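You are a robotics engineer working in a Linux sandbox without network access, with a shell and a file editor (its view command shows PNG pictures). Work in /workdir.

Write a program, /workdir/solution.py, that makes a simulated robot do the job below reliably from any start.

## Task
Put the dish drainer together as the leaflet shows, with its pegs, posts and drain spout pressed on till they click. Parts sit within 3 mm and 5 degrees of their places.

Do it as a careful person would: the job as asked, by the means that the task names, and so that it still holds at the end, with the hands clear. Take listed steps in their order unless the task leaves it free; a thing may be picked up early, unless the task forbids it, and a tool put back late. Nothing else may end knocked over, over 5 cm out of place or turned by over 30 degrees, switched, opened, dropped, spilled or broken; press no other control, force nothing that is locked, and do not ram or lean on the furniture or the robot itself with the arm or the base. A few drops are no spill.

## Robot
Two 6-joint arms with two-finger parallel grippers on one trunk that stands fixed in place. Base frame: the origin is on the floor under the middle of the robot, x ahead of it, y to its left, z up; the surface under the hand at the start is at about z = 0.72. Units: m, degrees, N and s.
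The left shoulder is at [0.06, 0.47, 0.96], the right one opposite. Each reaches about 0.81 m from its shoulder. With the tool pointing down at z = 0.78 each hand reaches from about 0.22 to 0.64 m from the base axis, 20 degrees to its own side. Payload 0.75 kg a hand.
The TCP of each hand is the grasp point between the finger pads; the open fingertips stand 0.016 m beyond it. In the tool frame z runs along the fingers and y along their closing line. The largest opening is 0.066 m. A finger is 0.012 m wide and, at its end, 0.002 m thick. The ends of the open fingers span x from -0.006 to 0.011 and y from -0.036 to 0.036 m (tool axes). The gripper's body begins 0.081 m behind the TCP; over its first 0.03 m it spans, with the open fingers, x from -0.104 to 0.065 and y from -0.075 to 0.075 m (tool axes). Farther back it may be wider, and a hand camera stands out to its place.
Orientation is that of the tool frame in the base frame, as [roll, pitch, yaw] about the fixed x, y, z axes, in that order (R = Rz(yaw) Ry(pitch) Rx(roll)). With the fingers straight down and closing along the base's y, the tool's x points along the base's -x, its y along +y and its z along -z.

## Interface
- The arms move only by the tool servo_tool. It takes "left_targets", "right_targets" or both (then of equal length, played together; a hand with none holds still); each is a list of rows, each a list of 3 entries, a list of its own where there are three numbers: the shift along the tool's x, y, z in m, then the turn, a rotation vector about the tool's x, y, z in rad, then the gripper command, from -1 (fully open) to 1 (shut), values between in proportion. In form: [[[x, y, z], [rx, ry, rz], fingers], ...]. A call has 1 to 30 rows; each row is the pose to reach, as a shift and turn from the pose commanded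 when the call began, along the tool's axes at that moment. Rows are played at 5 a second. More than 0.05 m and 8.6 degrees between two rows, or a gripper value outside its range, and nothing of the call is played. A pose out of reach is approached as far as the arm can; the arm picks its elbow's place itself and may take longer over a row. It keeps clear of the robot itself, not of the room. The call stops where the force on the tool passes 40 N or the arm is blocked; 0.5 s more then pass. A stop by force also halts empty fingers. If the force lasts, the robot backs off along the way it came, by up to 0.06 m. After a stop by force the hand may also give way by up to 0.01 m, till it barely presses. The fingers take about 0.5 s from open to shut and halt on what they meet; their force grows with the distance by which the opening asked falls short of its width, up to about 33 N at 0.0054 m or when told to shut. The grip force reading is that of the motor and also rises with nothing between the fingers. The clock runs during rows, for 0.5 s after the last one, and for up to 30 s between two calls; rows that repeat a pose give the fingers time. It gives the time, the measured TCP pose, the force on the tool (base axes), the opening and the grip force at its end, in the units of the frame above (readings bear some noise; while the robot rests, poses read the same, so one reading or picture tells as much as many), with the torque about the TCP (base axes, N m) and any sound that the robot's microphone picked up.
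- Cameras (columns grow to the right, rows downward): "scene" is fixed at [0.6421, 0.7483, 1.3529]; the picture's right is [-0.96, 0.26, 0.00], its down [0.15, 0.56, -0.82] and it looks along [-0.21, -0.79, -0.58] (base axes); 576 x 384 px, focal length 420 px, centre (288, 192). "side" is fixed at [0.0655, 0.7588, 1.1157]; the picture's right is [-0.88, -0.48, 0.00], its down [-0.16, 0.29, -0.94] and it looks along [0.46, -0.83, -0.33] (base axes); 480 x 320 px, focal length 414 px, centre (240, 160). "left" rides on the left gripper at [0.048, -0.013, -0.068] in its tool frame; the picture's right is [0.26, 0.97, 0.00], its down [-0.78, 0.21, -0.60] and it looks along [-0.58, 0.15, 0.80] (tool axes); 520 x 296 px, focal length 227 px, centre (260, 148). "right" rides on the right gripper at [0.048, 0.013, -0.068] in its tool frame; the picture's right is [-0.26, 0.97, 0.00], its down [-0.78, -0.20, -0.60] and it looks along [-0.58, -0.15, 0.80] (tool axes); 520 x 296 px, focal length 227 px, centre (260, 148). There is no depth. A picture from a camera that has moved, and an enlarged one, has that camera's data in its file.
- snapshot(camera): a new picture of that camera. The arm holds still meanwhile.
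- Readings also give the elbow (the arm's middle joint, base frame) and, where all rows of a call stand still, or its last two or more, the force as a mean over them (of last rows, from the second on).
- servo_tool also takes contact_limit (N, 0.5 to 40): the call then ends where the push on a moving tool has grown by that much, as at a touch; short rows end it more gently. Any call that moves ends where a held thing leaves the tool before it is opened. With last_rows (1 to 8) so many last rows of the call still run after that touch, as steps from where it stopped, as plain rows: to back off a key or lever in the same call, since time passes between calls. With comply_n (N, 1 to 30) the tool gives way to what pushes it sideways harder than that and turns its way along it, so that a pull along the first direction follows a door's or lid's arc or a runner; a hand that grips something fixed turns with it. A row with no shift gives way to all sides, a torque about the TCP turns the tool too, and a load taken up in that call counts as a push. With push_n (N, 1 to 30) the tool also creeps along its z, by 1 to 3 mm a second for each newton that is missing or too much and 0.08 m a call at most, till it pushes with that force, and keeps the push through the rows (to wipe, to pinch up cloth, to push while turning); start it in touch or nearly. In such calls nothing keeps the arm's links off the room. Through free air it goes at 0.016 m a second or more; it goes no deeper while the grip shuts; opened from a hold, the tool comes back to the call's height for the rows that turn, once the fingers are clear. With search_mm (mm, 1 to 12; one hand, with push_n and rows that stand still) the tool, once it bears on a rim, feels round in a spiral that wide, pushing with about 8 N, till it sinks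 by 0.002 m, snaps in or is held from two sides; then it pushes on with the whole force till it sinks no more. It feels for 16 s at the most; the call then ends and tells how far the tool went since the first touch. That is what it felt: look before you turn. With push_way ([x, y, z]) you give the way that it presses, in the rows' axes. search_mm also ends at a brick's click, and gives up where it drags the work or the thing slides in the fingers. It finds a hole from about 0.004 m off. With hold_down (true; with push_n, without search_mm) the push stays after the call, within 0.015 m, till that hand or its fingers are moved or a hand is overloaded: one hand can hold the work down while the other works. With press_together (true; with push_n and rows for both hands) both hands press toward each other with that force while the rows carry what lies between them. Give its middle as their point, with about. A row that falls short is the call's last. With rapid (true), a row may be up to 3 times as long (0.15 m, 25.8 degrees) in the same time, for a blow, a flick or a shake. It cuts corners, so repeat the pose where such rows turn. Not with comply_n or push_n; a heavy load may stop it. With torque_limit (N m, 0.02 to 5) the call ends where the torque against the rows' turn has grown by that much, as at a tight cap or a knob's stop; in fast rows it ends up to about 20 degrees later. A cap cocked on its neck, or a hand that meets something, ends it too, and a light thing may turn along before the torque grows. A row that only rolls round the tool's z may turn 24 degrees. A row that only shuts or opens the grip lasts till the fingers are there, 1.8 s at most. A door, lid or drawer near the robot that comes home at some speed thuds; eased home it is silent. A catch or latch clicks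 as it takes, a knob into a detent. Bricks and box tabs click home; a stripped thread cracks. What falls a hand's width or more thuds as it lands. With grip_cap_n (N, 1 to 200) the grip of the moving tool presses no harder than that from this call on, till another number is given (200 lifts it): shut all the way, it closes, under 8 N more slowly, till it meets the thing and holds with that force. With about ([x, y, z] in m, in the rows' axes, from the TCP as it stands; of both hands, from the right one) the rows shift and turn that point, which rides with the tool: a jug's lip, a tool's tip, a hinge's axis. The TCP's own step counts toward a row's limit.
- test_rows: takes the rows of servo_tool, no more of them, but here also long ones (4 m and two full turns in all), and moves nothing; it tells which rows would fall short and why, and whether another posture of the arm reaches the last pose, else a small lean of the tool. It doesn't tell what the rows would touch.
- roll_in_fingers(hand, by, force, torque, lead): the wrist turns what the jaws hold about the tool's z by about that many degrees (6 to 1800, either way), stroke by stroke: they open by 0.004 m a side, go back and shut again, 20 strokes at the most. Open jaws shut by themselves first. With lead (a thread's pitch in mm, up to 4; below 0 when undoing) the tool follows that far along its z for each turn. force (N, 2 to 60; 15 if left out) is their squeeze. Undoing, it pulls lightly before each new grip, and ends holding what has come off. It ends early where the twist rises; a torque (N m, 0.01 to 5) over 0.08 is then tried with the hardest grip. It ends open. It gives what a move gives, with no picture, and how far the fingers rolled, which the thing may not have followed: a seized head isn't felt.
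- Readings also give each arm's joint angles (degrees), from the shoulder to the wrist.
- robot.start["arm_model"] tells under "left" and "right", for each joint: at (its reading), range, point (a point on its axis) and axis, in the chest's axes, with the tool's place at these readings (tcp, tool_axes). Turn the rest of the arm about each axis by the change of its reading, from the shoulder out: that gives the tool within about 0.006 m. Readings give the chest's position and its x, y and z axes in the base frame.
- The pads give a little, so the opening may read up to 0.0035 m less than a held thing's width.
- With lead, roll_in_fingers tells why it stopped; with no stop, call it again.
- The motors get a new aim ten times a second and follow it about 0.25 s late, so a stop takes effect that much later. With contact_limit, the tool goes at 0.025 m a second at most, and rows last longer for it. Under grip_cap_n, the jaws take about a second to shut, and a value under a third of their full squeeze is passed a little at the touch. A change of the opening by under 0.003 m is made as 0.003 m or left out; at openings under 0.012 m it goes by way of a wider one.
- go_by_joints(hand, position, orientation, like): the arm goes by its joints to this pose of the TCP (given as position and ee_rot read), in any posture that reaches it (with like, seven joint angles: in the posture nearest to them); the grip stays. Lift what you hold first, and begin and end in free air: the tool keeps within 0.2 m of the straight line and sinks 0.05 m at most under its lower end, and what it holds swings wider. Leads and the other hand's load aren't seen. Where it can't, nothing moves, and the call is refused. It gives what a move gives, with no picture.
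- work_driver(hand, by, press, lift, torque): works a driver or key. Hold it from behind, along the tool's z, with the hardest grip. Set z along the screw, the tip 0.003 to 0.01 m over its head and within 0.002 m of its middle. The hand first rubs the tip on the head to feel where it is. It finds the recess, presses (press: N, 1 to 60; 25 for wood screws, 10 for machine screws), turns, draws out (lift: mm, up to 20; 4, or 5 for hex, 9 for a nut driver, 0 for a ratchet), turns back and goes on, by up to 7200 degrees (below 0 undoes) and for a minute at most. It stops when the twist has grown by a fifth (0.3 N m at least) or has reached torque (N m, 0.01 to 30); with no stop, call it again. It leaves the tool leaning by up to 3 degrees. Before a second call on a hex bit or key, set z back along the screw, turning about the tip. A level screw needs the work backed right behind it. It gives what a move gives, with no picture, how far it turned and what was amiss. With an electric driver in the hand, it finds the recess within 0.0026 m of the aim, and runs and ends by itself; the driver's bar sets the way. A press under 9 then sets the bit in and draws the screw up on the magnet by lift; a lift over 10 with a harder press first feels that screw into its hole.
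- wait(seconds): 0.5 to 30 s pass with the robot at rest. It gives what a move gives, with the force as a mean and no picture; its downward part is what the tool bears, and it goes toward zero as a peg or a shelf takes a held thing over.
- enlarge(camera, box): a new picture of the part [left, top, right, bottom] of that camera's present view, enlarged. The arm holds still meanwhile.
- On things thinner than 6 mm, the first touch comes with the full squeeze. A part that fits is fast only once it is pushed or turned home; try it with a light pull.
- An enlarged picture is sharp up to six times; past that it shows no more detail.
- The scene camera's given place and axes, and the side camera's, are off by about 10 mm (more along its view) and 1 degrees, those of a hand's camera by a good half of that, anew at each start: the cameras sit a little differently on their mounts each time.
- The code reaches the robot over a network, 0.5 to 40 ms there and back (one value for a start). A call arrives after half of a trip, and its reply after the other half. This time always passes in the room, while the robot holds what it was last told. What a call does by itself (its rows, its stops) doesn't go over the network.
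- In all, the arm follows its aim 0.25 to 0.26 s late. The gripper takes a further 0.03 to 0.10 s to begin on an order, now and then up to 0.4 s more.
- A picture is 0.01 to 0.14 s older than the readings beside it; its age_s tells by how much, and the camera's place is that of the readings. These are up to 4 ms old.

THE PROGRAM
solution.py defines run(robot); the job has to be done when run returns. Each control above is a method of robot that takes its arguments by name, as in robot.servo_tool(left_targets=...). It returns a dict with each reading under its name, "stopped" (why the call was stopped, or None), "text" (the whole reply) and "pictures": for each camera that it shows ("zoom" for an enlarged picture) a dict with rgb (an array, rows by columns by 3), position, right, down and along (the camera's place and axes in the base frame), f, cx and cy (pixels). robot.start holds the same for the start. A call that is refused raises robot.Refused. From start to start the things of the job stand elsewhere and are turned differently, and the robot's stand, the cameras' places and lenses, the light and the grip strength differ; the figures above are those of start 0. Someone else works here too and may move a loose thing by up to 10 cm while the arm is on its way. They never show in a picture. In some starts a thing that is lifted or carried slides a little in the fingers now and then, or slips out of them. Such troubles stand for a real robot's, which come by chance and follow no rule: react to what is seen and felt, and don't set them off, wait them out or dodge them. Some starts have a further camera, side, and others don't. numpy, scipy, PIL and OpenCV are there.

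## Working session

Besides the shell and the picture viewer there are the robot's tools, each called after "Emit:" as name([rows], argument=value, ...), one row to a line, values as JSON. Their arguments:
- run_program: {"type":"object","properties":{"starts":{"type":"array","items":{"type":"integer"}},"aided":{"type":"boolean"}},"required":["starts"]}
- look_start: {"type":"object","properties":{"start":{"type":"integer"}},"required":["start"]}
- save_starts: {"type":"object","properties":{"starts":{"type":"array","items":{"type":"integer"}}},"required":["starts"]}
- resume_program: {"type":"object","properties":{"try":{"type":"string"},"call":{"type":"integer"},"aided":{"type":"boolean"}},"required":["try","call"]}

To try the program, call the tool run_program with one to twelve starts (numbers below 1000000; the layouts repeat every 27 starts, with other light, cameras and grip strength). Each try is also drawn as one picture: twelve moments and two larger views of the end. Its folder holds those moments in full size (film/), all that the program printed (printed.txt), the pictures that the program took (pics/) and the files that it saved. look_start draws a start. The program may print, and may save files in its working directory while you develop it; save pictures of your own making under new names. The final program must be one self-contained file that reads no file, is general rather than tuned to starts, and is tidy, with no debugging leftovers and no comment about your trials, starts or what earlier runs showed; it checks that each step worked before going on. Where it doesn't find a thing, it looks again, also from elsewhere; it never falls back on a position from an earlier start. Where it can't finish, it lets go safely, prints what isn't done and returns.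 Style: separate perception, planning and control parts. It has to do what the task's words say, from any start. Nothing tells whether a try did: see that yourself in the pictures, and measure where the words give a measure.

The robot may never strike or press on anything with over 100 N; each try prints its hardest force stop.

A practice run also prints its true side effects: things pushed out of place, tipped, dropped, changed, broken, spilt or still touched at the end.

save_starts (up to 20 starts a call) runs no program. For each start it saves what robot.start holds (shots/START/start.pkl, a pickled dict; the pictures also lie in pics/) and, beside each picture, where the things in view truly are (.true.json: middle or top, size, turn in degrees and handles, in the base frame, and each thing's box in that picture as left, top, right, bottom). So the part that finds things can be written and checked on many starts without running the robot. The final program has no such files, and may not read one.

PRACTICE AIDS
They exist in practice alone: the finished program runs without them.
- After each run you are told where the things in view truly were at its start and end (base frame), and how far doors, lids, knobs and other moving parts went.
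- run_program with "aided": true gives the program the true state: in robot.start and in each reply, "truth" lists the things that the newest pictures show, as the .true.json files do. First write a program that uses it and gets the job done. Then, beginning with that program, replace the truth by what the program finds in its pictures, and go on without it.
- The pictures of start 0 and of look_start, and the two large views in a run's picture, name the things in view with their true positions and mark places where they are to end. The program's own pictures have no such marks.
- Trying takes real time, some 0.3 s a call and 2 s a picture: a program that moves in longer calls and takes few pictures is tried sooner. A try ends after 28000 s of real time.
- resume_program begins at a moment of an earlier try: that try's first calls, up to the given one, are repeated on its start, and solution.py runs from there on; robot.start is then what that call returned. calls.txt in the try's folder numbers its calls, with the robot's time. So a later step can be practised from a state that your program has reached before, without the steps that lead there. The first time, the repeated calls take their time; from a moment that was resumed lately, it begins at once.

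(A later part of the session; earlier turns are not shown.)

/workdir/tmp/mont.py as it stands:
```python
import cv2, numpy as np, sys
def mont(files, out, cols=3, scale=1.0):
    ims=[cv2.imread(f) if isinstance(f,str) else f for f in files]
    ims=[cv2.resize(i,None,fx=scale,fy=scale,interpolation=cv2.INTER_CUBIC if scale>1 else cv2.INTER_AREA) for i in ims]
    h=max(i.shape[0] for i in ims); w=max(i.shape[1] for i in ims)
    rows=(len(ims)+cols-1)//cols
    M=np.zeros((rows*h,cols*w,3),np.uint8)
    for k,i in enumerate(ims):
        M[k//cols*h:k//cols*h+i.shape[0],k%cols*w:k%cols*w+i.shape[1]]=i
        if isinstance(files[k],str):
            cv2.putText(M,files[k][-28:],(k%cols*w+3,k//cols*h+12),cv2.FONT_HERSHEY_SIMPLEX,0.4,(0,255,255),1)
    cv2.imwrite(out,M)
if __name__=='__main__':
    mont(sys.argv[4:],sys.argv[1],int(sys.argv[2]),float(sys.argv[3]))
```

Emit:
run_program(starts=[2141,2411,2438,2482,2490,2512,2549,2591,2613,2623,2655,2697])

```text
start 2141: the program ran to its end; ended at 1823 s after 2334 calls; force stops 0; side effects: none; picture: runs/055_start2141/film.png
truly, at the start (base frame, m): plate hoop middle [0.44, 0.28, 0.775], turned -90.0 degrees; plate hoop middle [0.44, 0.248, 0.775], turned -90.0 degrees; plate hoop middle [0.44, 0.216, 0.775], turned -90.0 degrees; plate hoop middle [0.44, 0.184, 0.775], turned -90.0 degrees; cutlery cup middle [0.324, 0.184, 0.757], turned -45.0 degrees; orange divider middle [0.3, 0.28, 0.774], turned -90.0 degrees; side rail middle [0.229, -0.109, 0.726], turned -91.0 degrees; side rail middle [0.531, -0.088, 0.726], turned -92.0 degrees; yellow tumbler peg middle [0.434, -0.318, 0.778], turned -90.0 degrees; yellow tumbler peg middle [0.434, -0.37, 0.778], turned -90.0 degrees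; yellow tumbler peg middle [0.434, -0.422, 0.778], turned -90.0 degrees; white corner post middle [0.486, -0.292, 0.772], turned -90.0 degrees; white corner post middle [0.486, -0.344, 0.772], turned -90.0 degrees; white corner post middle [0.486, -0.396, 0.772], turned -90.0 degrees; white corner post middle [0.486, -0.448, 0.772], turned -90.0 degrees; grey drain spout middle [0.347, -0.384, 0.73], turned -107.0 degrees
truly, at the end (base frame, m): plate hoop middle [0.392, 0.065, 0.783], turned -90.0 degrees; plate hoop middle [0.393, 0.033, 0.783], turned -90.0 degrees; plate hoop middle [0.392, 0.001, 0.783], turned 90.0 degrees; plate hoop middle [0.392, -0.031, 0.783], turned 90.0 degrees; cutlery cup middle [0.426, -0.155, 0.773], turned 90.0 degrees; orange divider middle [0.426, -0.156, 0.786], turned -90.0 degrees; side rail middle [0.302, -0.045, 0.831], turned -90.0 degrees; side rail middle [0.483, -0.044, 0.831], turned -90.0 degrees; yellow tumbler peg middle [0.433, -0.079, 0.791], turned -180.0 degrees; yellow tumbler peg middle [0.353, -0.079, 0.791], turned -120.0 degrees; yellow tumbler peg middle [0.352, -0.153, 0.791], turned 179.0 degrees; white corner post middle [0.483, 0.1, 0.798], turned -121.0 degrees; white corner post middle [0.303, 0.1, 0.798], turned -123.0 degrees; white corner post middle [0.482, -0.19, 0.798], turned -179.0 degrees; white corner post middle [0.302, -0.19, 0.798], turned -136.0 degrees; grey drain spout middle [0.347, -0.234, 0.743], turned 180.0 degrees

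start 2411: the program ran to its end; ended at 1551 s after 1815 calls; force stops 0; side effects: none; picture: runs/055_start2411/film.png
truly, at the start (base frame, m): plate hoop middle [0.44, 0.28, 0.775], turned -90.0 degrees; plate hoop middle [0.44, 0.248, 0.775], turned -90.0 degrees; plate hoop middle [0.44, 0.216, 0.775], turned -90.0 degrees; plate hoop middle [0.44, 0.184, 0.775], turned -90.0 degrees; cutlery cup middle [0.324, 0.184, 0.757], turned -45.0 degrees; orange divider middle [0.3, 0.28, 0.774], turned -90.0 degrees; side rail middle [0.229, -0.109, 0.726], turned -91.0 degrees; side rail middle [0.531, -0.088, 0.726], turned -92.0 degrees; yellow tumbler peg middle [0.434, -0.318, 0.778], turned -90.0 degrees; yellow tumbler peg middle [0.434, -0.37, 0.778], turned -90.0 degrees; yellow tumbler peg middle [0.434, -0.422, 0.778], turned -90.0 degrees; white corner post middle [0.486, -0.292, 0.772], turned -90.0 degrees; white corner post middle [0.486, -0.344, 0.772], turned -90.0 degrees; white corner post middle [0.486, -0.396, 0.772], turned -90.0 degrees; white corner post middle [0.486, -0.448, 0.772], turned -90.0 degrees; grey drain spout middle [0.347, -0.384, 0.73], turned -107.0 degrees
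truly, at the end (base frame, m): plate hoop middle [0.39, 0.06, 0.783], turned 90.0 degrees; plate hoop middle [0.39, 0.029, 0.783], turned 90.0 degrees; plate hoop middle [0.39, -0.004, 0.783], turned -90.0 degrees; plate hoop middle [0.39, -0.035, 0.783], turned 90.0 degrees; cutlery cup middle [0.424, -0.16, 0.773], turned 90.0 degrees; orange divider middle [0.424, -0.159, 0.786], turned -90.0 degrees; side rail middle [0.299, -0.049, 0.831], turned -90.0 degrees; side rail middle [0.48, -0.049, 0.831], turned -90.0 degrees; yellow tumbler peg middle [0.43, -0.084, 0.791], turned -180.0 degrees; yellow tumbler peg middle [0.35, -0.083, 0.791], turned -165.0 degrees; yellow tumbler peg middle [0.35, -0.157, 0.792], turned -166.0 degrees; white corner post middle [0.481, 0.095, 0.798], turned -106.0 degrees; white corner post middle [0.301, 0.096, 0.798], turned -60.0 degrees; white corner post middle [0.479, -0.195, 0.798], turned 77.0 degrees; white corner post middle [0.299, -0.194, 0.798], turned 91.0 degrees; grey drain spout middle [0.344, -0.239, 0.743], turned 180.0 degrees

start 2438: the program ran to its end; ended at 3685 s after 6053 calls; force stops 0; side effects: dd rail0 on the floor; picture: runs/055_start2438/film.png
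truly, at the start (base frame, m): plate hoop middle [0.44, 0.28, 0.775], turned -90.0 degrees; plate hoop middle [0.44, 0.248, 0.775], turned -90.0 degrees; plate hoop middle [0.44, 0.216, 0.775], turned -90.0 degrees; plate hoop middle [0.44, 0.184, 0.775], turned -90.0 degrees; cutlery cup middle [0.324, 0.184, 0.757], turned -45.0 degrees; orange divider middle [0.3, 0.28, 0.774], turned -90.0 degrees; side rail middle [0.229, -0.109, 0.726], turned -91.0 degrees; side rail middle [0.531, -0.088, 0.726], turned -92.0 degrees; yellow tumbler peg middle [0.434, -0.318, 0.778], turned -90.0 degrees; yellow tumbler peg middle [0.434, -0.37, 0.778], turned -90.0 degrees; yellow tumbler peg middle [0.434, -0.422, 0.778], turned -90.0 degrees; white corner post middle [0.486, -0.292, 0.772], turned -90.0 degrees; white corner post middle [0.486, -0.344, 0.772], turned -90.0 degrees; white corner post middle [0.486, -0.396, 0.772], turned -90.0 degrees; white corner post middle [0.486, -0.448, 0.772], turned -90.0 degrees; grey drain spout middle [0.347, -0.384, 0.73], turned -107.0 degrees
truly, at the end (base frame, m): plate hoop middle [0.39, 0.062, 0.783], turned 90.0 degrees; plate hoop middle [0.39, 0.03, 0.783], turned -90.0 degrees; plate hoop middle [0.39, -0.002, 0.783], turned 90.0 degrees; plate hoop middle [0.39, -0.034, 0.783], turned 90.0 degrees; cutlery cup middle [0.424, -0.158, 0.773], turned 90.0 degrees; orange divider middle [0.423, -0.158, 0.786], turned -90.0 degrees; side rail middle [-0.038, -0.399, 0.01], turned -116.0 degrees; side rail middle [0.481, -0.048, 0.831], turned -90.0 degrees; yellow tumbler peg middle [0.43, -0.082, 0.791], turned -120.0 degrees; yellow tumbler peg middle [0.35, -0.082, 0.791], turned -166.0 degrees; yellow tumbler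 peg middle [0.35, -0.156, 0.792], turned -165.0 degrees; white corner post middle [0.481, 0.097, 0.798], turned -106.0 degrees; white corner post middle [0.301, 0.097, 0.798], turned -106.0 degrees; white corner post middle [0.48, -0.193, 0.798], turned -15.0 degrees; white corner post middle [0.3, -0.193, 0.798], turned -31.0 degrees; grey drain spout middle [0.345, -0.237, 0.743], turned 180.0 degrees

start 2482: the program ran to its end; ended at 1597 s after 1955 calls; force stops 0; side effects: none; picture: runs/055_start2482/film.png
truly, at the start (base frame, m): plate hoop middle [0.44, 0.28, 0.775], turned -90.0 degrees; plate hoop middle [0.44, 0.248, 0.775], turned -90.0 degrees; plate hoop middle [0.44, 0.216, 0.775], turned -90.0 degrees; plate hoop middle [0.44, 0.184, 0.775], turned -90.0 degrees; cutlery cup middle [0.318, 0.182, 0.757], turned 69.0 degrees; orange divider middle [0.3, 0.28, 0.774], turned -90.0 degrees; side rail middle [0.228, 0.079, 0.726], turned 88.0 degrees; side rail middle [0.535, 0.001, 0.726], turned -91.0 degrees; yellow tumbler peg middle [0.434, -0.318, 0.778], turned -90.0 degrees; yellow tumbler peg middle [0.434, -0.37, 0.778], turned -90.0 degrees; yellow tumbler peg middle [0.434, -0.422, 0.778], turned -90.0 degrees; white corner post middle [0.486, -0.292, 0.772], turned -90.0 degrees; white corner post middle [0.486, -0.344, 0.772], turned -90.0 degrees; white corner post middle [0.486, -0.396, 0.772], turned -90.0 degrees; white corner post middle [0.486, -0.448, 0.772], turned -90.0 degrees; grey drain spout middle [0.365, -0.384, 0.73], turned -138.0 degrees
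truly, at the end (base frame, m): plate hoop middle [0.389, 0.059, 0.783], turned -90.0 degrees; plate hoop middle [0.389, 0.029, 0.783], turned -90.0 degrees; plate hoop middle [0.389, -0.003, 0.783], turned 90.0 degrees; plate hoop middle [0.389, -0.036, 0.783], turned 90.0 degrees; cutlery cup middle [0.423, -0.16, 0.773], turned 90.0 degrees; orange divider middle [0.424, -0.159, 0.786], turned -90.0 degrees; side rail middle [0.299, -0.05, 0.831], turned 90.0 degrees; side rail middle [0.479, -0.049, 0.831], turned -90.0 degrees; yellow tumbler peg middle [0.429, -0.083, 0.791], turned -120.0 degrees; yellow tumbler peg middle [0.349, -0.084, 0.791], turned 90.0 degrees; yellow tumbler peg middle [0.35, -0.158, 0.791], turned -165.0 degrees; white corner post middle [0.479, 0.096, 0.798], turned -106.0 degrees; white corner post middle [0.299, 0.095, 0.798], turned -123.0 degrees; white corner post middle [0.48, -0.194, 0.798], turned -104.0 degrees; white corner post middle [0.3, -0.195, 0.798], turned -103.0 degrees; grey drain spout middle [0.345, -0.239, 0.743], turned -180.0 degrees

start 2490: the program ran to its end; ended at 1599 s after 1877 calls; force stops 0; side effects: none; picture: runs/055_start2490/film.png
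truly, at the start (base frame, m): plate hoop middle [0.44, 0.38, 0.775], turned -90.0 degrees; plate hoop middle [0.44, 0.348, 0.775], turned -90.0 degrees; plate hoop middle [0.44, 0.316, 0.775], turned -90.0 degrees; plate hoop middle [0.44, 0.284, 0.775], turned -90.0 degrees; cutlery cup middle [0.309, 0.275, 0.757], turned 65.0 degrees; orange divider middle [0.3, 0.38, 0.774], turned -90.0 degrees; side rail middle [0.236, -0.006, 0.726], turned -96.0 degrees; side rail middle [0.537, 0.073, 0.726], turned -91.0 degrees; yellow tumbler peg middle [0.434, -0.218, 0.778], turned -90.0 degrees; yellow tumbler peg middle [0.434, -0.27, 0.778], turned -90.0 degrees; yellow tumbler peg middle [0.434, -0.322, 0.778], turned -90.0 degrees; white corner post middle [0.486, -0.192, 0.772], turned -90.0 degrees; white corner post middle [0.486, -0.244, 0.772], turned -90.0 degrees; white corner post middle [0.486, -0.296, 0.772], turned -90.0 degrees; white corner post middle [0.486, -0.348, 0.772], turned -90.0 degrees; grey drain spout middle [0.396, -0.378, 0.73], turned -108.0 degrees
truly, at the end (base frame, m): plate hoop middle [0.412, 0.151, 0.783], turned -93.0 degrees; plate hoop middle [0.411, 0.119, 0.783], turned -93.0 degrees; plate hoop middle [0.409, 0.088, 0.783], turned -93.0 degrees; plate hoop middle [0.407, 0.056, 0.783], turned -93.0 degrees; cutlery cup middle [0.433, -0.07, 0.773], turned 87.0 degrees; orange divider middle [0.433, -0.07, 0.786], turned 87.0 degrees; side rail middle [0.316, 0.046, 0.831], turned -93.0 degrees; side rail middle [0.495, 0.037, 0.831], turned -93.0 degrees; yellow tumbler peg middle [0.444, 0.005, 0.791], turned -93.0 degrees; yellow tumbler peg middle [0.365, 0.01, 0.791], turned -153.0 degrees; yellow tumbler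 peg middle [0.36, -0.064, 0.791], turned -78.0 degrees; white corner post middle [0.505, 0.181, 0.798], turned -154.0 degrees; white corner post middle [0.325, 0.192, 0.798], turned -95.0 degrees; white corner post middle [0.488, -0.108, 0.798], turned -123.0 degrees; white corner post middle [0.308, -0.098, 0.798], turned -63.0 degrees; grey drain spout middle [0.351, -0.145, 0.743], turned -4.0 degrees

start 2512: the program ran to its end; ended at 1607 s after 1831 calls; force stops 0; side effects: none; picture: runs/055_start2512/film.png
truly, at the start (base frame, m): plate hoop middle [0.44, 0.43, 0.775], turned -90.0 degrees; plate hoop middle [0.44, 0.398, 0.775], turned -90.0 degrees; plate hoop middle [0.44, 0.366, 0.775], turned -90.0 degrees; plate hoop middle [0.44, 0.334, 0.775], turned -90.0 degrees; cutlery cup middle [0.443, 0.529, 0.757], turned -126.0 degrees; orange divider middle [0.3, 0.43, 0.774], turned -90.0 degrees; side rail middle [0.245, 0.116, 0.726], turned -90.0 degrees; side rail middle [0.528, -0.068, 0.726], turned 91.0 degrees; yellow tumbler peg middle [0.434, -0.168, 0.778], turned -90.0 degrees; yellow tumbler peg middle [0.434, -0.22, 0.778], turned -90.0 degrees; yellow tumbler peg middle [0.434, -0.272, 0.778], turned -90.0 degrees; white corner post middle [0.486, -0.142, 0.772], turned -90.0 degrees; white corner post middle [0.486, -0.194, 0.772], turned -90.0 degrees; white corner post middle [0.486, -0.246, 0.772], turned -90.0 degrees; white corner post middle [0.486, -0.298, 0.772], turned -90.0 degrees; grey drain spout middle [0.593, -0.156, 0.73], turned 37.0 degrees
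truly, at the end (base frame, m): plate hoop middle [0.39, 0.209, 0.783], turned -90.0 degrees; plate hoop middle [0.39, 0.177, 0.783], turned 90.0 degrees; plate hoop middle [0.39, 0.145, 0.783], turned 90.0 degrees; plate hoop middle [0.39, 0.113, 0.783], turned 90.0 degrees; cutlery cup middle [0.425, -0.011, 0.773], turned -90.0 degrees; orange divider middle [0.425, -0.012, 0.786], turned 90.0 degrees; side rail middle [0.3, 0.098, 0.831], turned -90.0 degrees; side rail middle [0.48, 0.1, 0.831], turned 90.0 degrees; yellow tumbler peg middle [0.43, 0.065, 0.791], turned -89.0 degrees; yellow tumbler peg middle [0.35, 0.065, 0.791], turned -165.0 degrees; yellow tumbler peg middle [0.35, -0.009, 0.791], turned 60.0 degrees; white corner post middle [0.48, 0.244, 0.798], turned -118.0 degrees; white corner post middle [0.3, 0.244, 0.798], turned -120.0 degrees; white corner post middle [0.48, -0.046, 0.798], turned -134.0 degrees; white corner post middle [0.3, -0.046, 0.798], turned -1.0 degrees; grey drain spout middle [0.345, -0.09, 0.743], turned -180.0 degrees

start 2549: the program ran to its end; ended at 1934 s after 2571 calls; force stops 0; side effects: none; picture: runs/055_start2549/film.png
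truly, at the start (base frame, m): plate hoop middle [0.44, 0.43, 0.775], turned -90.0 degrees; plate hoop middle [0.44, 0.398, 0.775], turned -90.0 degrees; plate hoop middle [0.44, 0.366, 0.775], turned -90.0 degrees; plate hoop middle [0.44, 0.334, 0.775], turned -90.0 degrees; cutlery cup middle [0.232, 0.369, 0.757], turned 17.0 degrees; orange divider middle [0.3, 0.43, 0.774], turned -90.0 degrees; side rail middle [0.247, 0.029, 0.726], turned -89.0 degrees; side rail middle [0.534, -0.204, 0.726], turned 92.0 degrees; yellow tumbler peg middle [0.434, -0.168, 0.778], turned -90.0 degrees; yellow tumbler peg middle [0.434, -0.22, 0.778], turned -90.0 degrees; yellow tumbler peg middle [0.434, -0.272, 0.778], turned -90.0 degrees; white corner post middle [0.486, -0.142, 0.772], turned -90.0 degrees; white corner post middle [0.486, -0.194, 0.772], turned -90.0 degrees; white corner post middle [0.486, -0.246, 0.772], turned -90.0 degrees; white corner post middle [0.486, -0.298, 0.772], turned -90.0 degrees; grey drain spout middle [0.271, -0.173, 0.73], turned -53.0 degrees
truly, at the end (base frame, m): plate hoop middle [0.39, 0.214, 0.783], turned -91.0 degrees; plate hoop middle [0.39, 0.181, 0.783], turned -91.0 degrees; plate hoop middle [0.39, 0.15, 0.783], turned -91.0 degrees; plate hoop middle [0.389, 0.118, 0.783], turned -91.0 degrees; cutlery cup middle [0.423, -0.007, 0.773], turned 89.0 degrees; orange divider middle [0.423, -0.008, 0.786], turned 89.0 degrees; side rail middle [0.299, 0.104, 0.831], turned -91.0 degrees; side rail middle [0.479, 0.103, 0.831], turned 89.0 degrees; yellow tumbler peg middle [0.429, 0.069, 0.791], turned 76.0 degrees; yellow tumbler peg middle [0.349, 0.07, 0.791], turned 28.0 degrees; yellow tumbler peg middle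 [0.348, -0.004, 0.791], turned -166.0 degrees; white corner post middle [0.481, 0.248, 0.798], turned -166.0 degrees; white corner post middle [0.301, 0.249, 0.798], turned 17.0 degrees; white corner post middle [0.478, -0.042, 0.798], turned 178.0 degrees; white corner post middle [0.298, -0.04, 0.798], turned -105.0 degrees; grey drain spout middle [0.343, -0.085, 0.743], turned -1.0 degrees

start 2591: the program ran to its end; ended at 1534 s after 1796 calls; force stops 0; side effects: none; picture: runs/055_start2591/film.png
truly, at the start (base frame, m): plate hoop middle [0.54, 0.23, 0.775], turned -90.0 degrees; plate hoop middle [0.54, 0.198, 0.775], turned -90.0 degrees; plate hoop middle [0.54, 0.166, 0.775], turned -90.0 degrees; plate hoop middle [0.54, 0.134, 0.775], turned -90.0 degrees; cutlery cup middle [0.409, 0.122, 0.757], turned 94.0 degrees; orange divider middle [0.4, 0.23, 0.774], turned -90.0 degrees; side rail middle [0.342, -0.235, 0.726], turned 95.0 degrees; side rail middle [0.644, -0.14, 0.726], turned -88.0 degrees; yellow tumbler peg middle [0.534, -0.368, 0.778], turned -90.0 degrees; yellow tumbler peg middle [0.534, -0.42, 0.778], turned -90.0 degrees; yellow tumbler peg middle [0.534, -0.472, 0.778], turned -90.0 degrees; white corner post middle [0.586, -0.342, 0.772], turned -90.0 degrees; white corner post middle [0.586, -0.394, 0.772], turned -90.0 degrees; white corner post middle [0.586, -0.446, 0.772], turned -90.0 degrees; white corner post middle [0.586, -0.498, 0.772], turned -90.0 degrees; grey drain spout middle [0.522, -0.298, 0.73], turned 10.0 degrees
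truly, at the end (base frame, m): plate hoop middle [0.488, -0.057, 0.783], turned -91.0 degrees; plate hoop middle [0.489, -0.025, 0.783], turned -91.0 degrees; plate hoop middle [0.489, 0.007, 0.783], turned -91.0 degrees; plate hoop middle [0.49, 0.038, 0.783], turned -91.0 degrees; cutlery cup middle [0.52, -0.182, 0.773], turned 89.0 degrees; orange divider middle [0.521, -0.182, 0.786], turned -91.0 degrees; side rail middle [0.578, -0.073, 0.831], turned 89.0 degrees; side rail middle [0.398, -0.07, 0.831], turned -91.0 degrees; yellow tumbler peg middle [0.528, -0.106, 0.791], turned -152.0 degrees; yellow tumbler peg middle [0.448, -0.105, 0.791], turned 89.0 degrees; yellow tumbler peg middle [0.446, -0.179, 0.791], turned -106.0 degrees; white corner post middle [0.581, 0.072, 0.798], turned -62.0 degrees; white corner post middle [0.401, 0.075, 0.798], turned -90.0 degrees; white corner post middle [0.575, -0.218, 0.798], turned 166.0 degrees; white corner post middle [0.395, -0.215, 0.798], turned -168.0 degrees; grey drain spout middle [0.44, -0.26, 0.743], turned -1.0 degrees

start 2613: the program ran to its end; ended at 1774 s after 2009 calls; force stops 0; side effects: none; picture: runs/055_start2613/film.png
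truly, at the start (base frame, m): plate hoop middle [0.54, 0.38, 0.775], turned -90.0 degrees; plate hoop middle [0.54, 0.348, 0.775], turned -90.0 degrees; plate hoop middle [0.54, 0.316, 0.775], turned -90.0 degrees; plate hoop middle [0.54, 0.284, 0.775], turned -90.0 degrees; cutlery cup middle [0.414, 0.259, 0.757], turned -82.0 degrees; orange divider middle [0.4, 0.38, 0.774], turned -90.0 degrees; side rail middle [0.339, -0.045, 0.726], turned 89.0 degrees; side rail middle [0.631, 0.086, 0.726], turned -89.0 degrees; yellow tumbler peg middle [0.534, -0.218, 0.778], turned -90.0 degrees; yellow tumbler peg middle [0.534, -0.27, 0.778], turned -90.0 degrees; yellow tumbler peg middle [0.534, -0.322, 0.778], turned -90.0 degrees; white corner post middle [0.586, -0.192, 0.772], turned -90.0 degrees; white corner post middle [0.586, -0.244, 0.772], turned -90.0 degrees; white corner post middle [0.586, -0.296, 0.772], turned -90.0 degrees; white corner post middle [0.586, -0.348, 0.772], turned -90.0 degrees; grey drain spout middle [0.446, -0.161, 0.73], turned 19.0 degrees
truly, at the end (base frame, m): plate hoop middle [0.491, 0.128, 0.783], turned -90.0 degrees; plate hoop middle [0.49, 0.16, 0.783], turned -90.0 degrees; plate hoop middle [0.49, 0.096, 0.783], turned 90.0 degrees; plate hoop middle [0.49, 0.064, 0.783], turned 90.0 degrees; cutlery cup middle [0.524, -0.06, 0.773], turned -90.0 degrees; orange divider middle [0.524, -0.06, 0.786], turned -90.0 degrees; side rail middle [0.58, 0.05, 0.831], turned 90.0 degrees; side rail middle [0.401, 0.05, 0.831], turned -90.0 degrees; yellow tumbler peg middle [0.53, 0.016, 0.791], turned 0.0 degrees; yellow tumbler peg middle [0.45, 0.016, 0.791], turned 59.0 degrees; yellow tumbler peg middle [0.45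, -0.058, 0.791], turned 90.0 degrees; white corner post middle [0.58, 0.195, 0.798], turned 0.0 degrees; white corner post middle [0.4, 0.196, 0.798], turned -1.0 degrees; white corner post middle [0.58, -0.095, 0.798], turned 167.0 degrees; white corner post middle [0.4, -0.094, 0.798], turned 60.0 degrees; grey drain spout middle [0.445, -0.139, 0.743], turned 0.0 degrees

start 2623: the program ran to its end; ended at 1660 s after 2111 calls; force stops 1, the hardest at 40 N; side effects: none; picture: runs/055_start2623/film.png
truly, at the start (base frame, m): plate hoop middle [0.49, 0.28, 0.775], turned -90.0 degrees; plate hoop middle [0.49, 0.248, 0.775], turned -90.0 degrees; plate hoop middle [0.49, 0.216, 0.775], turned -90.0 degrees; plate hoop middle [0.49, 0.184, 0.775], turned -90.0 degrees; cutlery cup middle [0.564, 0.377, 0.757], turned -40.0 degrees; orange divider middle [0.35, 0.28, 0.774], turned -90.0 degrees; side rail middle [0.277, -0.028, 0.726], turned -87.0 degrees; side rail middle [0.598, -0.122, 0.726], turned -83.0 degrees; yellow tumbler peg middle [0.484, -0.318, 0.778], turned -90.0 degrees; yellow tumbler peg middle [0.484, -0.37, 0.778], turned -90.0 degrees; yellow tumbler peg middle [0.484, -0.422, 0.778], turned -90.0 degrees; white corner post middle [0.536, -0.292, 0.772], turned -90.0 degrees; white corner post middle [0.536, -0.344, 0.772], turned -90.0 degrees; white corner post middle [0.536, -0.396, 0.772], turned -90.0 degrees; white corner post middle [0.536, -0.448, 0.772], turned -90.0 degrees; grey drain spout middle [0.376, -0.294, 0.73], turned -55.0 degrees
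truly, at the end (base frame, m): plate hoop middle [0.439, -0.035, 0.783], turned -90.0 degrees; plate hoop middle [0.439, 0.061, 0.783], turned 90.0 degrees; plate hoop middle [0.44, 0.029, 0.783], turned 90.0 degrees; plate hoop middle [0.439, -0.003, 0.783], turned 90.0 degrees; cutlery cup middle [0.473, -0.158, 0.773], turned -90.0 degrees; orange divider middle [0.473, -0.158, 0.786], turned -90.0 degrees; side rail middle [0.529, -0.049, 0.831], turned -90.0 degrees; side rail middle [0.349, -0.048, 0.831], turned -90.0 degrees; yellow tumbler peg middle [0.479, -0.083, 0.791], turned -165.0 degrees; yellow tumbler peg middle [0.399, -0.082, 0.791], turned 30.0 degrees; yellow tumbler peg middle [0.398, -0.156, 0.791], turned 90.0 degrees; white corner post middle [0.53, 0.096, 0.798], turned -106.0 degrees; white corner post middle [0.35, 0.097, 0.798], turned -120.0 degrees; white corner post middle [0.528, -0.194, 0.798], turned 164.0 degrees; white corner post middle [0.348, -0.193, 0.798], turned 90.0 degrees; grey drain spout middle [0.393, -0.238, 0.743], turned -180.0 degrees

start 2655: the program ran to its end; ended at 1654 s after 1902 calls; force stops 0; side effects: none; picture: runs/055_start2655/film.png
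truly, at the start (base frame, m): plate hoop middle [0.49, 0.33, 0.775], turned -90.0 degrees; plate hoop middle [0.49, 0.298, 0.775], turned -90.0 degrees; plate hoop middle [0.49, 0.266, 0.775], turned -90.0 degrees; plate hoop middle [0.49, 0.234, 0.775], turned -90.0 degrees; cutlery cup middle [0.294, 0.292, 0.757], turned 2.0 degrees; orange divider middle [0.35, 0.33, 0.774], turned -90.0 degrees; side rail middle [0.283, 0.01, 0.726], turned -87.0 degrees; side rail middle [0.582, 0.061, 0.726], turned -92.0 degrees; yellow tumbler peg middle [0.484, -0.268, 0.778], turned -90.0 degrees; yellow tumbler peg middle [0.484, -0.32, 0.778], turned -90.0 degrees; yellow tumbler peg middle [0.484, -0.372, 0.778], turned -90.0 degrees; white corner post middle [0.536, -0.242, 0.772], turned -90.0 degrees; white corner post middle [0.536, -0.294, 0.772], turned -90.0 degrees; white corner post middle [0.536, -0.346, 0.772], turned -90.0 degrees; white corner post middle [0.536, -0.398, 0.772], turned -90.0 degrees; grey drain spout middle [0.711, -0.333, 0.73], turned -164.0 degrees
truly, at the end (base frame, m): plate hoop middle [0.44, 0.115, 0.783], turned 89.0 degrees; plate hoop middle [0.44, 0.083, 0.783], turned -91.0 degrees; plate hoop middle [0.439, 0.052, 0.783], turned 89.0 degrees; plate hoop middle [0.439, 0.019, 0.783], turned 89.0 degrees; cutlery cup middle [0.472, -0.105, 0.773], turned 89.0 degrees; orange divider middle [0.472, -0.104, 0.786], turned -91.0 degrees; side rail middle [0.529, 0.004, 0.831], turned -91.0 degrees; side rail middle [0.349, 0.006, 0.831], turned -91.0 degrees; yellow tumbler peg middle [0.479, -0.029, 0.791], turned -135.0 degrees; yellow tumbler peg middle [0.399, -0.028, 0.791], turned -106.0 degrees; yellow tumbler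 peg middle [0.398, -0.102, 0.791], turned -151.0 degrees; white corner post middle [0.531, 0.15, 0.798], turned -76.0 degrees; white corner post middle [0.351, 0.152, 0.798], turned -92.0 degrees; white corner post middle [0.527, -0.14, 0.798], turned -135.0 degrees; white corner post middle [0.347, -0.138, 0.798], turned -157.0 degrees; grey drain spout middle [0.392, -0.183, 0.743], turned 179.0 degrees

start 2697: the program ran to its end; ended at 1553 s after 1939 calls; force stops 0; side effects: none; picture: runs/055_start2697/film.png
truly, at the start (base frame, m): plate hoop middle [0.49, 0.33, 0.775], turned -90.0 degrees; plate hoop middle [0.49, 0.298, 0.775], turned -90.0 degrees; plate hoop middle [0.49, 0.266, 0.775], turned -90.0 degrees; plate hoop middle [0.49, 0.234, 0.775], turned -90.0 degrees; cutlery cup middle [0.617, 0.342, 0.757], turned -48.0 degrees; orange divider middle [0.35, 0.33, 0.774], turned -90.0 degrees; side rail middle [0.28, 0.067, 0.726], turned -87.0 degrees; side rail middle [0.589, -0.018, 0.726], turned -84.0 degrees; yellow tumbler peg middle [0.484, -0.268, 0.778], turned -90.0 degrees; yellow tumbler peg middle [0.484, -0.32, 0.778], turned -90.0 degrees; yellow tumbler peg middle [0.484, -0.372, 0.778], turned -90.0 degrees; white corner post middle [0.536, -0.242, 0.772], turned -90.0 degrees; white corner post middle [0.536, -0.294, 0.772], turned -90.0 degrees; white corner post middle [0.536, -0.346, 0.772], turned -90.0 degrees; white corner post middle [0.536, -0.398, 0.772], turned -90.0 degrees; grey drain spout middle [0.583, -0.351, 0.73], turned -180.0 degrees
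truly, at the end (base frame, m): plate hoop middle [0.44, 0.112, 0.783], turned -90.0 degrees; plate hoop middle [0.44, 0.08, 0.783], turned -90.0 degrees; plate hoop middle [0.441, 0.047, 0.783], turned 90.0 degrees; plate hoop middle [0.441, 0.015, 0.783], turned 90.0 degrees; cutlery cup middle [0.475, -0.108, 0.773], turned -89.0 degrees; orange divider middle [0.475, -0.108, 0.786], turned -89.0 degrees; side rail middle [0.53, 0.002, 0.831], turned -90.0 degrees; side rail middle [0.351, 0.001, 0.831], turned -90.0 degrees; yellow tumbler peg middle [0.481, -0.032, 0.791], turned -120.0 degrees; yellow tumbler peg middle [0.401, -0.032, 0.791], turned -180.0 degrees; yellow tumbler peg middle [0.401, -0.106, 0.792], turned 75.0 degrees; white corner post middle [0.53, 0.147, 0.798], turned -75.0 degrees; white corner post middle [0.35, 0.146, 0.798], turned -93.0 degrees; white corner post middle [0.531, -0.143, 0.798], turned -105.0 degrees; white corner post middle [0.351, -0.144, 0.798], turned -121.0 degrees; grey drain spout middle [0.396, -0.188, 0.743], turned -180.0 degrees
```

```bash
cd /workdir; awk '/===== rail/{n++} n>=2' runs/055_start2438/log.txt | grep -v -E "WAIT| aim | peck " | cut -c1-190 | head -48
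```

```text
[1421s L246] ===== rail 16 r tilt 31 roll -25 q [32, 29, 132, 48, 41, 83] at [129, 3, 15] -> r tilt 31 roll -25 q [34, 22, 109, 33, 62, 108]
[1462s L248] stoop 1.3 -> 2.6 G 0.2 w 24.8 F [ 2.  4. -5.] sup -1.00 
[1467s L249] SLID rail [ 1.42 -2.63  2.22] [15.18  6.44 -1.33] lift
   TEXT ['heard: thud, thud', 'stopped in row 15 (right hand): the held thing left the tool; the commanded pose is now the measured one']
Trying again: stopped in row 15 (right hand): the held thing left the tool; the commanded pose is now the measured one
[1483s L250] scan [ 0.28 -0.06  0.88] [ 0.11 65.  ] {'anyhow': True}
[1501s L251] no rail 0.00 0.00 0.21  31s
[1501s L251] no rail 0.28 0.26  20s
[1501s L251] no rail 0.17 0.32(le.78 ri.19 sc.20 c0.57) 0.00 0.24  46s
[1501s L251] no rail 0.00 0.48(le.72 ri.47 sc.57 c0.56) 0.21 0.21  36s
[1501s L251] scan [ 0.23 -0.11  0.73] [ 0.11 65.  ] {'anyhow': True}
[1526s L252] no rail 0.00 0.00 0.00  16s
[1537s L252] no rail 0.00 0.22 0.25  28s
[1537s L252] no rail 0.00 0.34(le.01 ri.73 sc.47 c0.53) 0.00 0.22  36s
[1537s L252] no rail 0.00 0.00 0.00  21s
[1537s L252] scan [ 0.28 -0.06  0.88] [ 0.2 65. ] {'anyhow': True}
[1565s L253] no rail 0.00 0.00 0.00 0.19  22s
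[1565s L253] no rail 0.23 0.27 0.00  15s
[1577s L253] no rail 0.00 0.00 0.00 0.19  16s
[1577s L253] no rail 0.00 0.00 0.00 0.19  14s
[1577s L253] scan [ 0.23 -0.11  0.73] [ 0.2 65. ] {'anyhow': True}
[1589s L254] no rail 0.00 0.00 0.00 0.31(le.69 ri.30 sc.32 c0.49)  11s
[1589s L254] no rail 0.28 0.24 0.24  15s
[1589s L254] no rail 0.00 0.33(le.81 ri.54 sc.35 si.36 c0.45) 0.00 0.26  17s
[1589s L254] no rail 0.00 0.00 0.15 0.23  15s
[1589s L254] scan [ 0.28 -0.06  0.88] [ 0.07 40.  ] {'anyhow': True}
[1630s L255] no rail 0.00 0.23  15s
[1630s L255] no rail 0.22 0.20 0.26  14s
[1641s L255] no rail 0.26 0.00 0.00 0.30(le.47 ri.80 sc.22 c0.46)  16s
[1641s L255] no rail 0.00 0.00  8s
[1641s L255] scan [ 0.23 -0.11  0.73] [ 0.07 40.  ] {'anyhow': True}
[1656s L256] no rail 0.32(le.41 ri.32 sc.31 c0.64) 0.24 0.31(le.39 ri.29 sc.30 c0.66)  15s
[1656s L256] no rail 0.38(le.64 ri.57 sc.24 c0.55) 0.32(le.76 ri.51 sc.17 si.02 c0.56) 0.44(le.83 ri.55 sc.44 si.38 c0.55) 0.30(le.47 ri.27 sc.18 c0.68)  23s
[1656s L256] no rail 0.00 0.28 0.27 0.00  17s
[1656s L256] scan [ 0.28 -0.06  0.88] [ 0.11 80.  ] {'anyhow': True}
[1687s L257] no rail 0.00 0.37(le.06 ri.42 sc.61 si.19 c0.80) 0.00 0.24  14s
[1698s L257] no rail 0.20 0.30(le.36 ri.23 sc.28 c0.66) 0.23  18s
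[1698s L257] no rail 0.00 0.34(le.39 ri.36 sc.61 c0.49) 0.20 0.31(le.43 ri.41 sc.35 c0.54)  17s
[1714s L257] no rail 0.33(le.52 ri.26 sc.59 c0.47) 0.11 0.00 0.28  21s
[1714s L257] scan [ 0.23 -0.11  0.73] [ 0.11 80.  ] {'anyhow': True}
[1721s L258] no rail 0.00 0.00 0.00 0.28  12s
[1731s L258] no rail 0.38(le.51 ri.43 sc.28 c0.65) 0.30(le.52 ri.32 sc.13 c0.71) 0.26  17s
[1731s L258] no rail 0.32(le.72 ri.39 sc.28 si.12 c0.58) 0.28 0.11 0.29  27s
[1749s L258] no rail 0.39(le.75 ri.40 sc.32 si.23 c0.58) 0.30(le.46 ri.25 sc.49 c0.50) 0.35(le.65 ri.40 sc.24 si.29 c0.60) 0.30(le.54 ri.36 sc.23 c0.59)  26s
[1749s L258] scan [0.47 0.  ] [ 0.2 65. ] {'anyhow': True}
[1760s L259] no rail 0.00 0.00 0.00  6s
[1771s L259] no rail 0.15 0.31(le.27 ri.50 sc.30 si.24 c0.68) 0.49(le.81 sc.76 si.85 c0.46)  21s
[1771s L259] no rail 0.40(ri.31 sc.36 si.87 c0.59) 0.21 0.25 0.03  19s
```

```bash
cd /workdir && for s in 2141 2411 2482 2490 2512 2549 2623; do echo "## $s"; awk '/===== rail/{n++} n>=2 || /REARR/' runs/055_start$s/log.txt | grep -E "=====|stoop|SLID|TEXT|Trying|REARR|sunk|DONE|NOT YET" | cut -c1-150 | head -12; done; python3 tmp/mont.py tmp/m.png 2 0.62 runs/055_start2438/look248.jpg runs/055_start2438/look249.jpg
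```

```text
## 2141
[1577s L279] ===== rail 15 r tilt 38 roll 25 q [31, 30, 133, 65, 42, -113] at [-109, -3, 15] -> r tilt 38 roll 25 q [34, 23, 111, 45, 58, -80]
[1615s L281] stoop 1.3 -> 1.8 G 0.1 w 24.8 F [2. 1. 5.] sup -1.00 
[1621s L281] SLID rail [0.32 0.07 3.03] [-3.34 -6.3  -2.22] lift
[1634s L283] SLID rail [ 1.13  1.43 -3.07] [ 0.3  -4.39 -0.87] approach
[1662s L284] sunk G 32.9 w 18.8 F [ 1. -2. 10.] off [ 0.62 -1.05  4.92] [-0.04 -0.34 -0.09] sup 0.20 
Trying again: the rail isn't where it was
[1696s L288] ===== rail 1 r tilt 11 roll 11 q [59, 42, 78, 6, 70, -40] at [-3, 1, 13] -> r tilt 20 roll -5 q [58, 25, 102, 9, 35, -42]
[1731s L290] stoop 64.4 -> 59.6 G 0.0 w 24.8 F [1. 2. 4.] sup 0.67 
[1736s L291] SLID rail [ 0.03 -0.09  0.64] [4.49 0.28 0.18] lift
[1772s L296] sunk G 32.8 w 19.2 F [1. 3. 4.] off [ 0.21 -0.19  0.31] [-0.47 -0.03  0.06] sup 0.79 
[1782s L297] DONE rail [ 0.18 -0.06  0.24] [-0.46 -0.07  0.09] 
## 2411
[1390s L236] ===== rail 15 r tilt 38 roll 25 q [31, 30, 134, 66, 42, -113] at [-109, -3, 15] -> r tilt 38 roll 25 q [34, 23, 112, 45, 58, -81]
[1429s L238] stoop 1.3 -> 1.9 G 0.0 w 24.8 F [ 0. -0.  7.] sup -1.00 
[1436s L239] SLID rail [-0.71  1.82  2.31] [-15.29  -4.3   -1.66] lift
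[1455s L240] SLID rail [-2.79  0.61  1.03] [ -7.2  -24.16  -2.62] approach
Trying again: the rail has slid in the fingers
[1457s L241] ===== rail 2 r tilt 35 roll 11 q [36, 10, 122, 47, 46, -86] at [-113, -1, 19] -> r tilt 59 roll 3 q [29, 19, 137, 99, 51, -149]
[1486s L246] sunk G 26.1 w 19.0 F [ 2.  2. -1.] off [-0.14  0.4   0.33] [-0.17 -0.06  0.09] sup 0.78 
[1496s L247] DONE rail [-0.3   0.49  0.26] [-0.44 -0.03  0.05] 
## 2482
[1464s L264] ===== rail 10 l tilt 22 roll 20 q [-49, 31, 118, -35, 39, -114] at [-85, 3, 13] -> l tilt 22 roll 20 q [-52, 37, 79, -25, 67, -138]
[1496s L266] stoop 1.1 -> 0.9 G 0.0 w 24.4 F [ 2. -4.  0.] sup -1.00 
[1502s L267] SLID rail [-1.31 -1.68  1.69] [13.94 -7.4   1.91] lift
[1534s L272] sunk G 23.2 w 19.5 F [ 2. -4.  1.] off [ 0.52 -0.06  0.34] [-0.2  -0.    0.13] sup 0.78 
[1544s L273] DONE rail [0.14 0.21 0.13] [1.27 0.01 0.14] 
## 2490
[1402s L242] REARRANGE rail [236.04  -5.15 727.69] [-0. -0.  1.] 1.0
[1479s L255] ===== rail 4 l tilt 14 roll 10 q [-60, 40, 98, -19, 44, -132] at [-64, 1, 13] -> l tilt 14 roll 10 q [-47, 27, 96, -15, 59, -129]
[1504s L257] stoop 2.6 -> 1.3 G 0.0 w 24.8 F [-0.  3.  9.] sup -1.00 
[1510s L258] SLID rail [-0.31 -0.86 -2.15] [10.37  0.06  0.14] lift
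[1540s L265] sunk G 27.3 w 19.0 F [-3.  2.  4.] off [0.8  0.29 0.27] [ 0.65  0.07 -0.01] sup 0.77 
[1550s L266] DONE rail [ 0.38 -0.66  0.26] [ 0.23  0.03 -0.03] 
## 2512
[1464s L268] ===== rail 10 l tilt 33 roll -15 q [-24, 27, 139, -67, 37, 129] at [-151, 2, 14] -> l tilt 33 roll -15 q [-23, 12, 128, -42, 52, 97]
[1511s L270] stoop 1.8 -> 3.4 G 0.0 w 24.7 F [ 0. -1. -5.] sup -1.00 
[1517s L271] SLID rail [-0.44 -2.35 -3.21] [15.89 -0.85 -0.35] lift
[1548s L276] sunk G 32.8 w 19.4 F [ 2. -2.  2.] off [0.19 0.01 0.53] [ 0.06 -0.02 -0.12] sup 0.78 
[1557s L277] DONE rail [-0.12  0.36  0.57] [-0.31 -0.01 -0.24] 
## 2549
[1793s L270] ===== rail 6 r tilt 14 roll 10 q [58, 37, 102, 22, 40, -47] at [-106, -1, 13] -> r tilt 14 roll 10 q [58, 40, 73, 15, 65, -35]
[1832s L272] stoop 2.3 -> 1.0 G 0.1 w 24.8 F [ 0. -1. 12.] sup 0.60 
[1838s L273] SLID rail [-0.41  1.1  -1.87] [-9.04  0.03 -0.04] lift
[1875s L278] sunk G 32.7 w 19.0 F [-3. -5.  6.] off [0.01 0.12 0.49] [-0.45  0.02 -0.04] sup 0.77 
[1886s L279] DONE rail [-0.28  0.34  0.28] [-0.15  0.01 -0.07] 
## 2623
[1550s L271] ===== rail 3 r tilt 21 roll 5 q [19, 64, 47, 22, 63, 93] at [-87, 1, 13] -> r tilt 21 roll 5 q [43, 18, 112, 21, 35, 120]
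[1569s L273] stoop 3.4 -> 0.8 G 0.0 w 25.0 F [6. 2. 4.] sup -1.00 
[1601s L279] sunk G 33.3 w 19.2 F [0. 0. 5.] off [ 0.6  -0.44  0.2 ] [-0.24  0.02 -0.24] sup 0.79 
[1610s L280] DONE rail [0.59 0.27 0.19] [-0.59 -0.01 -0.2 ] 
```

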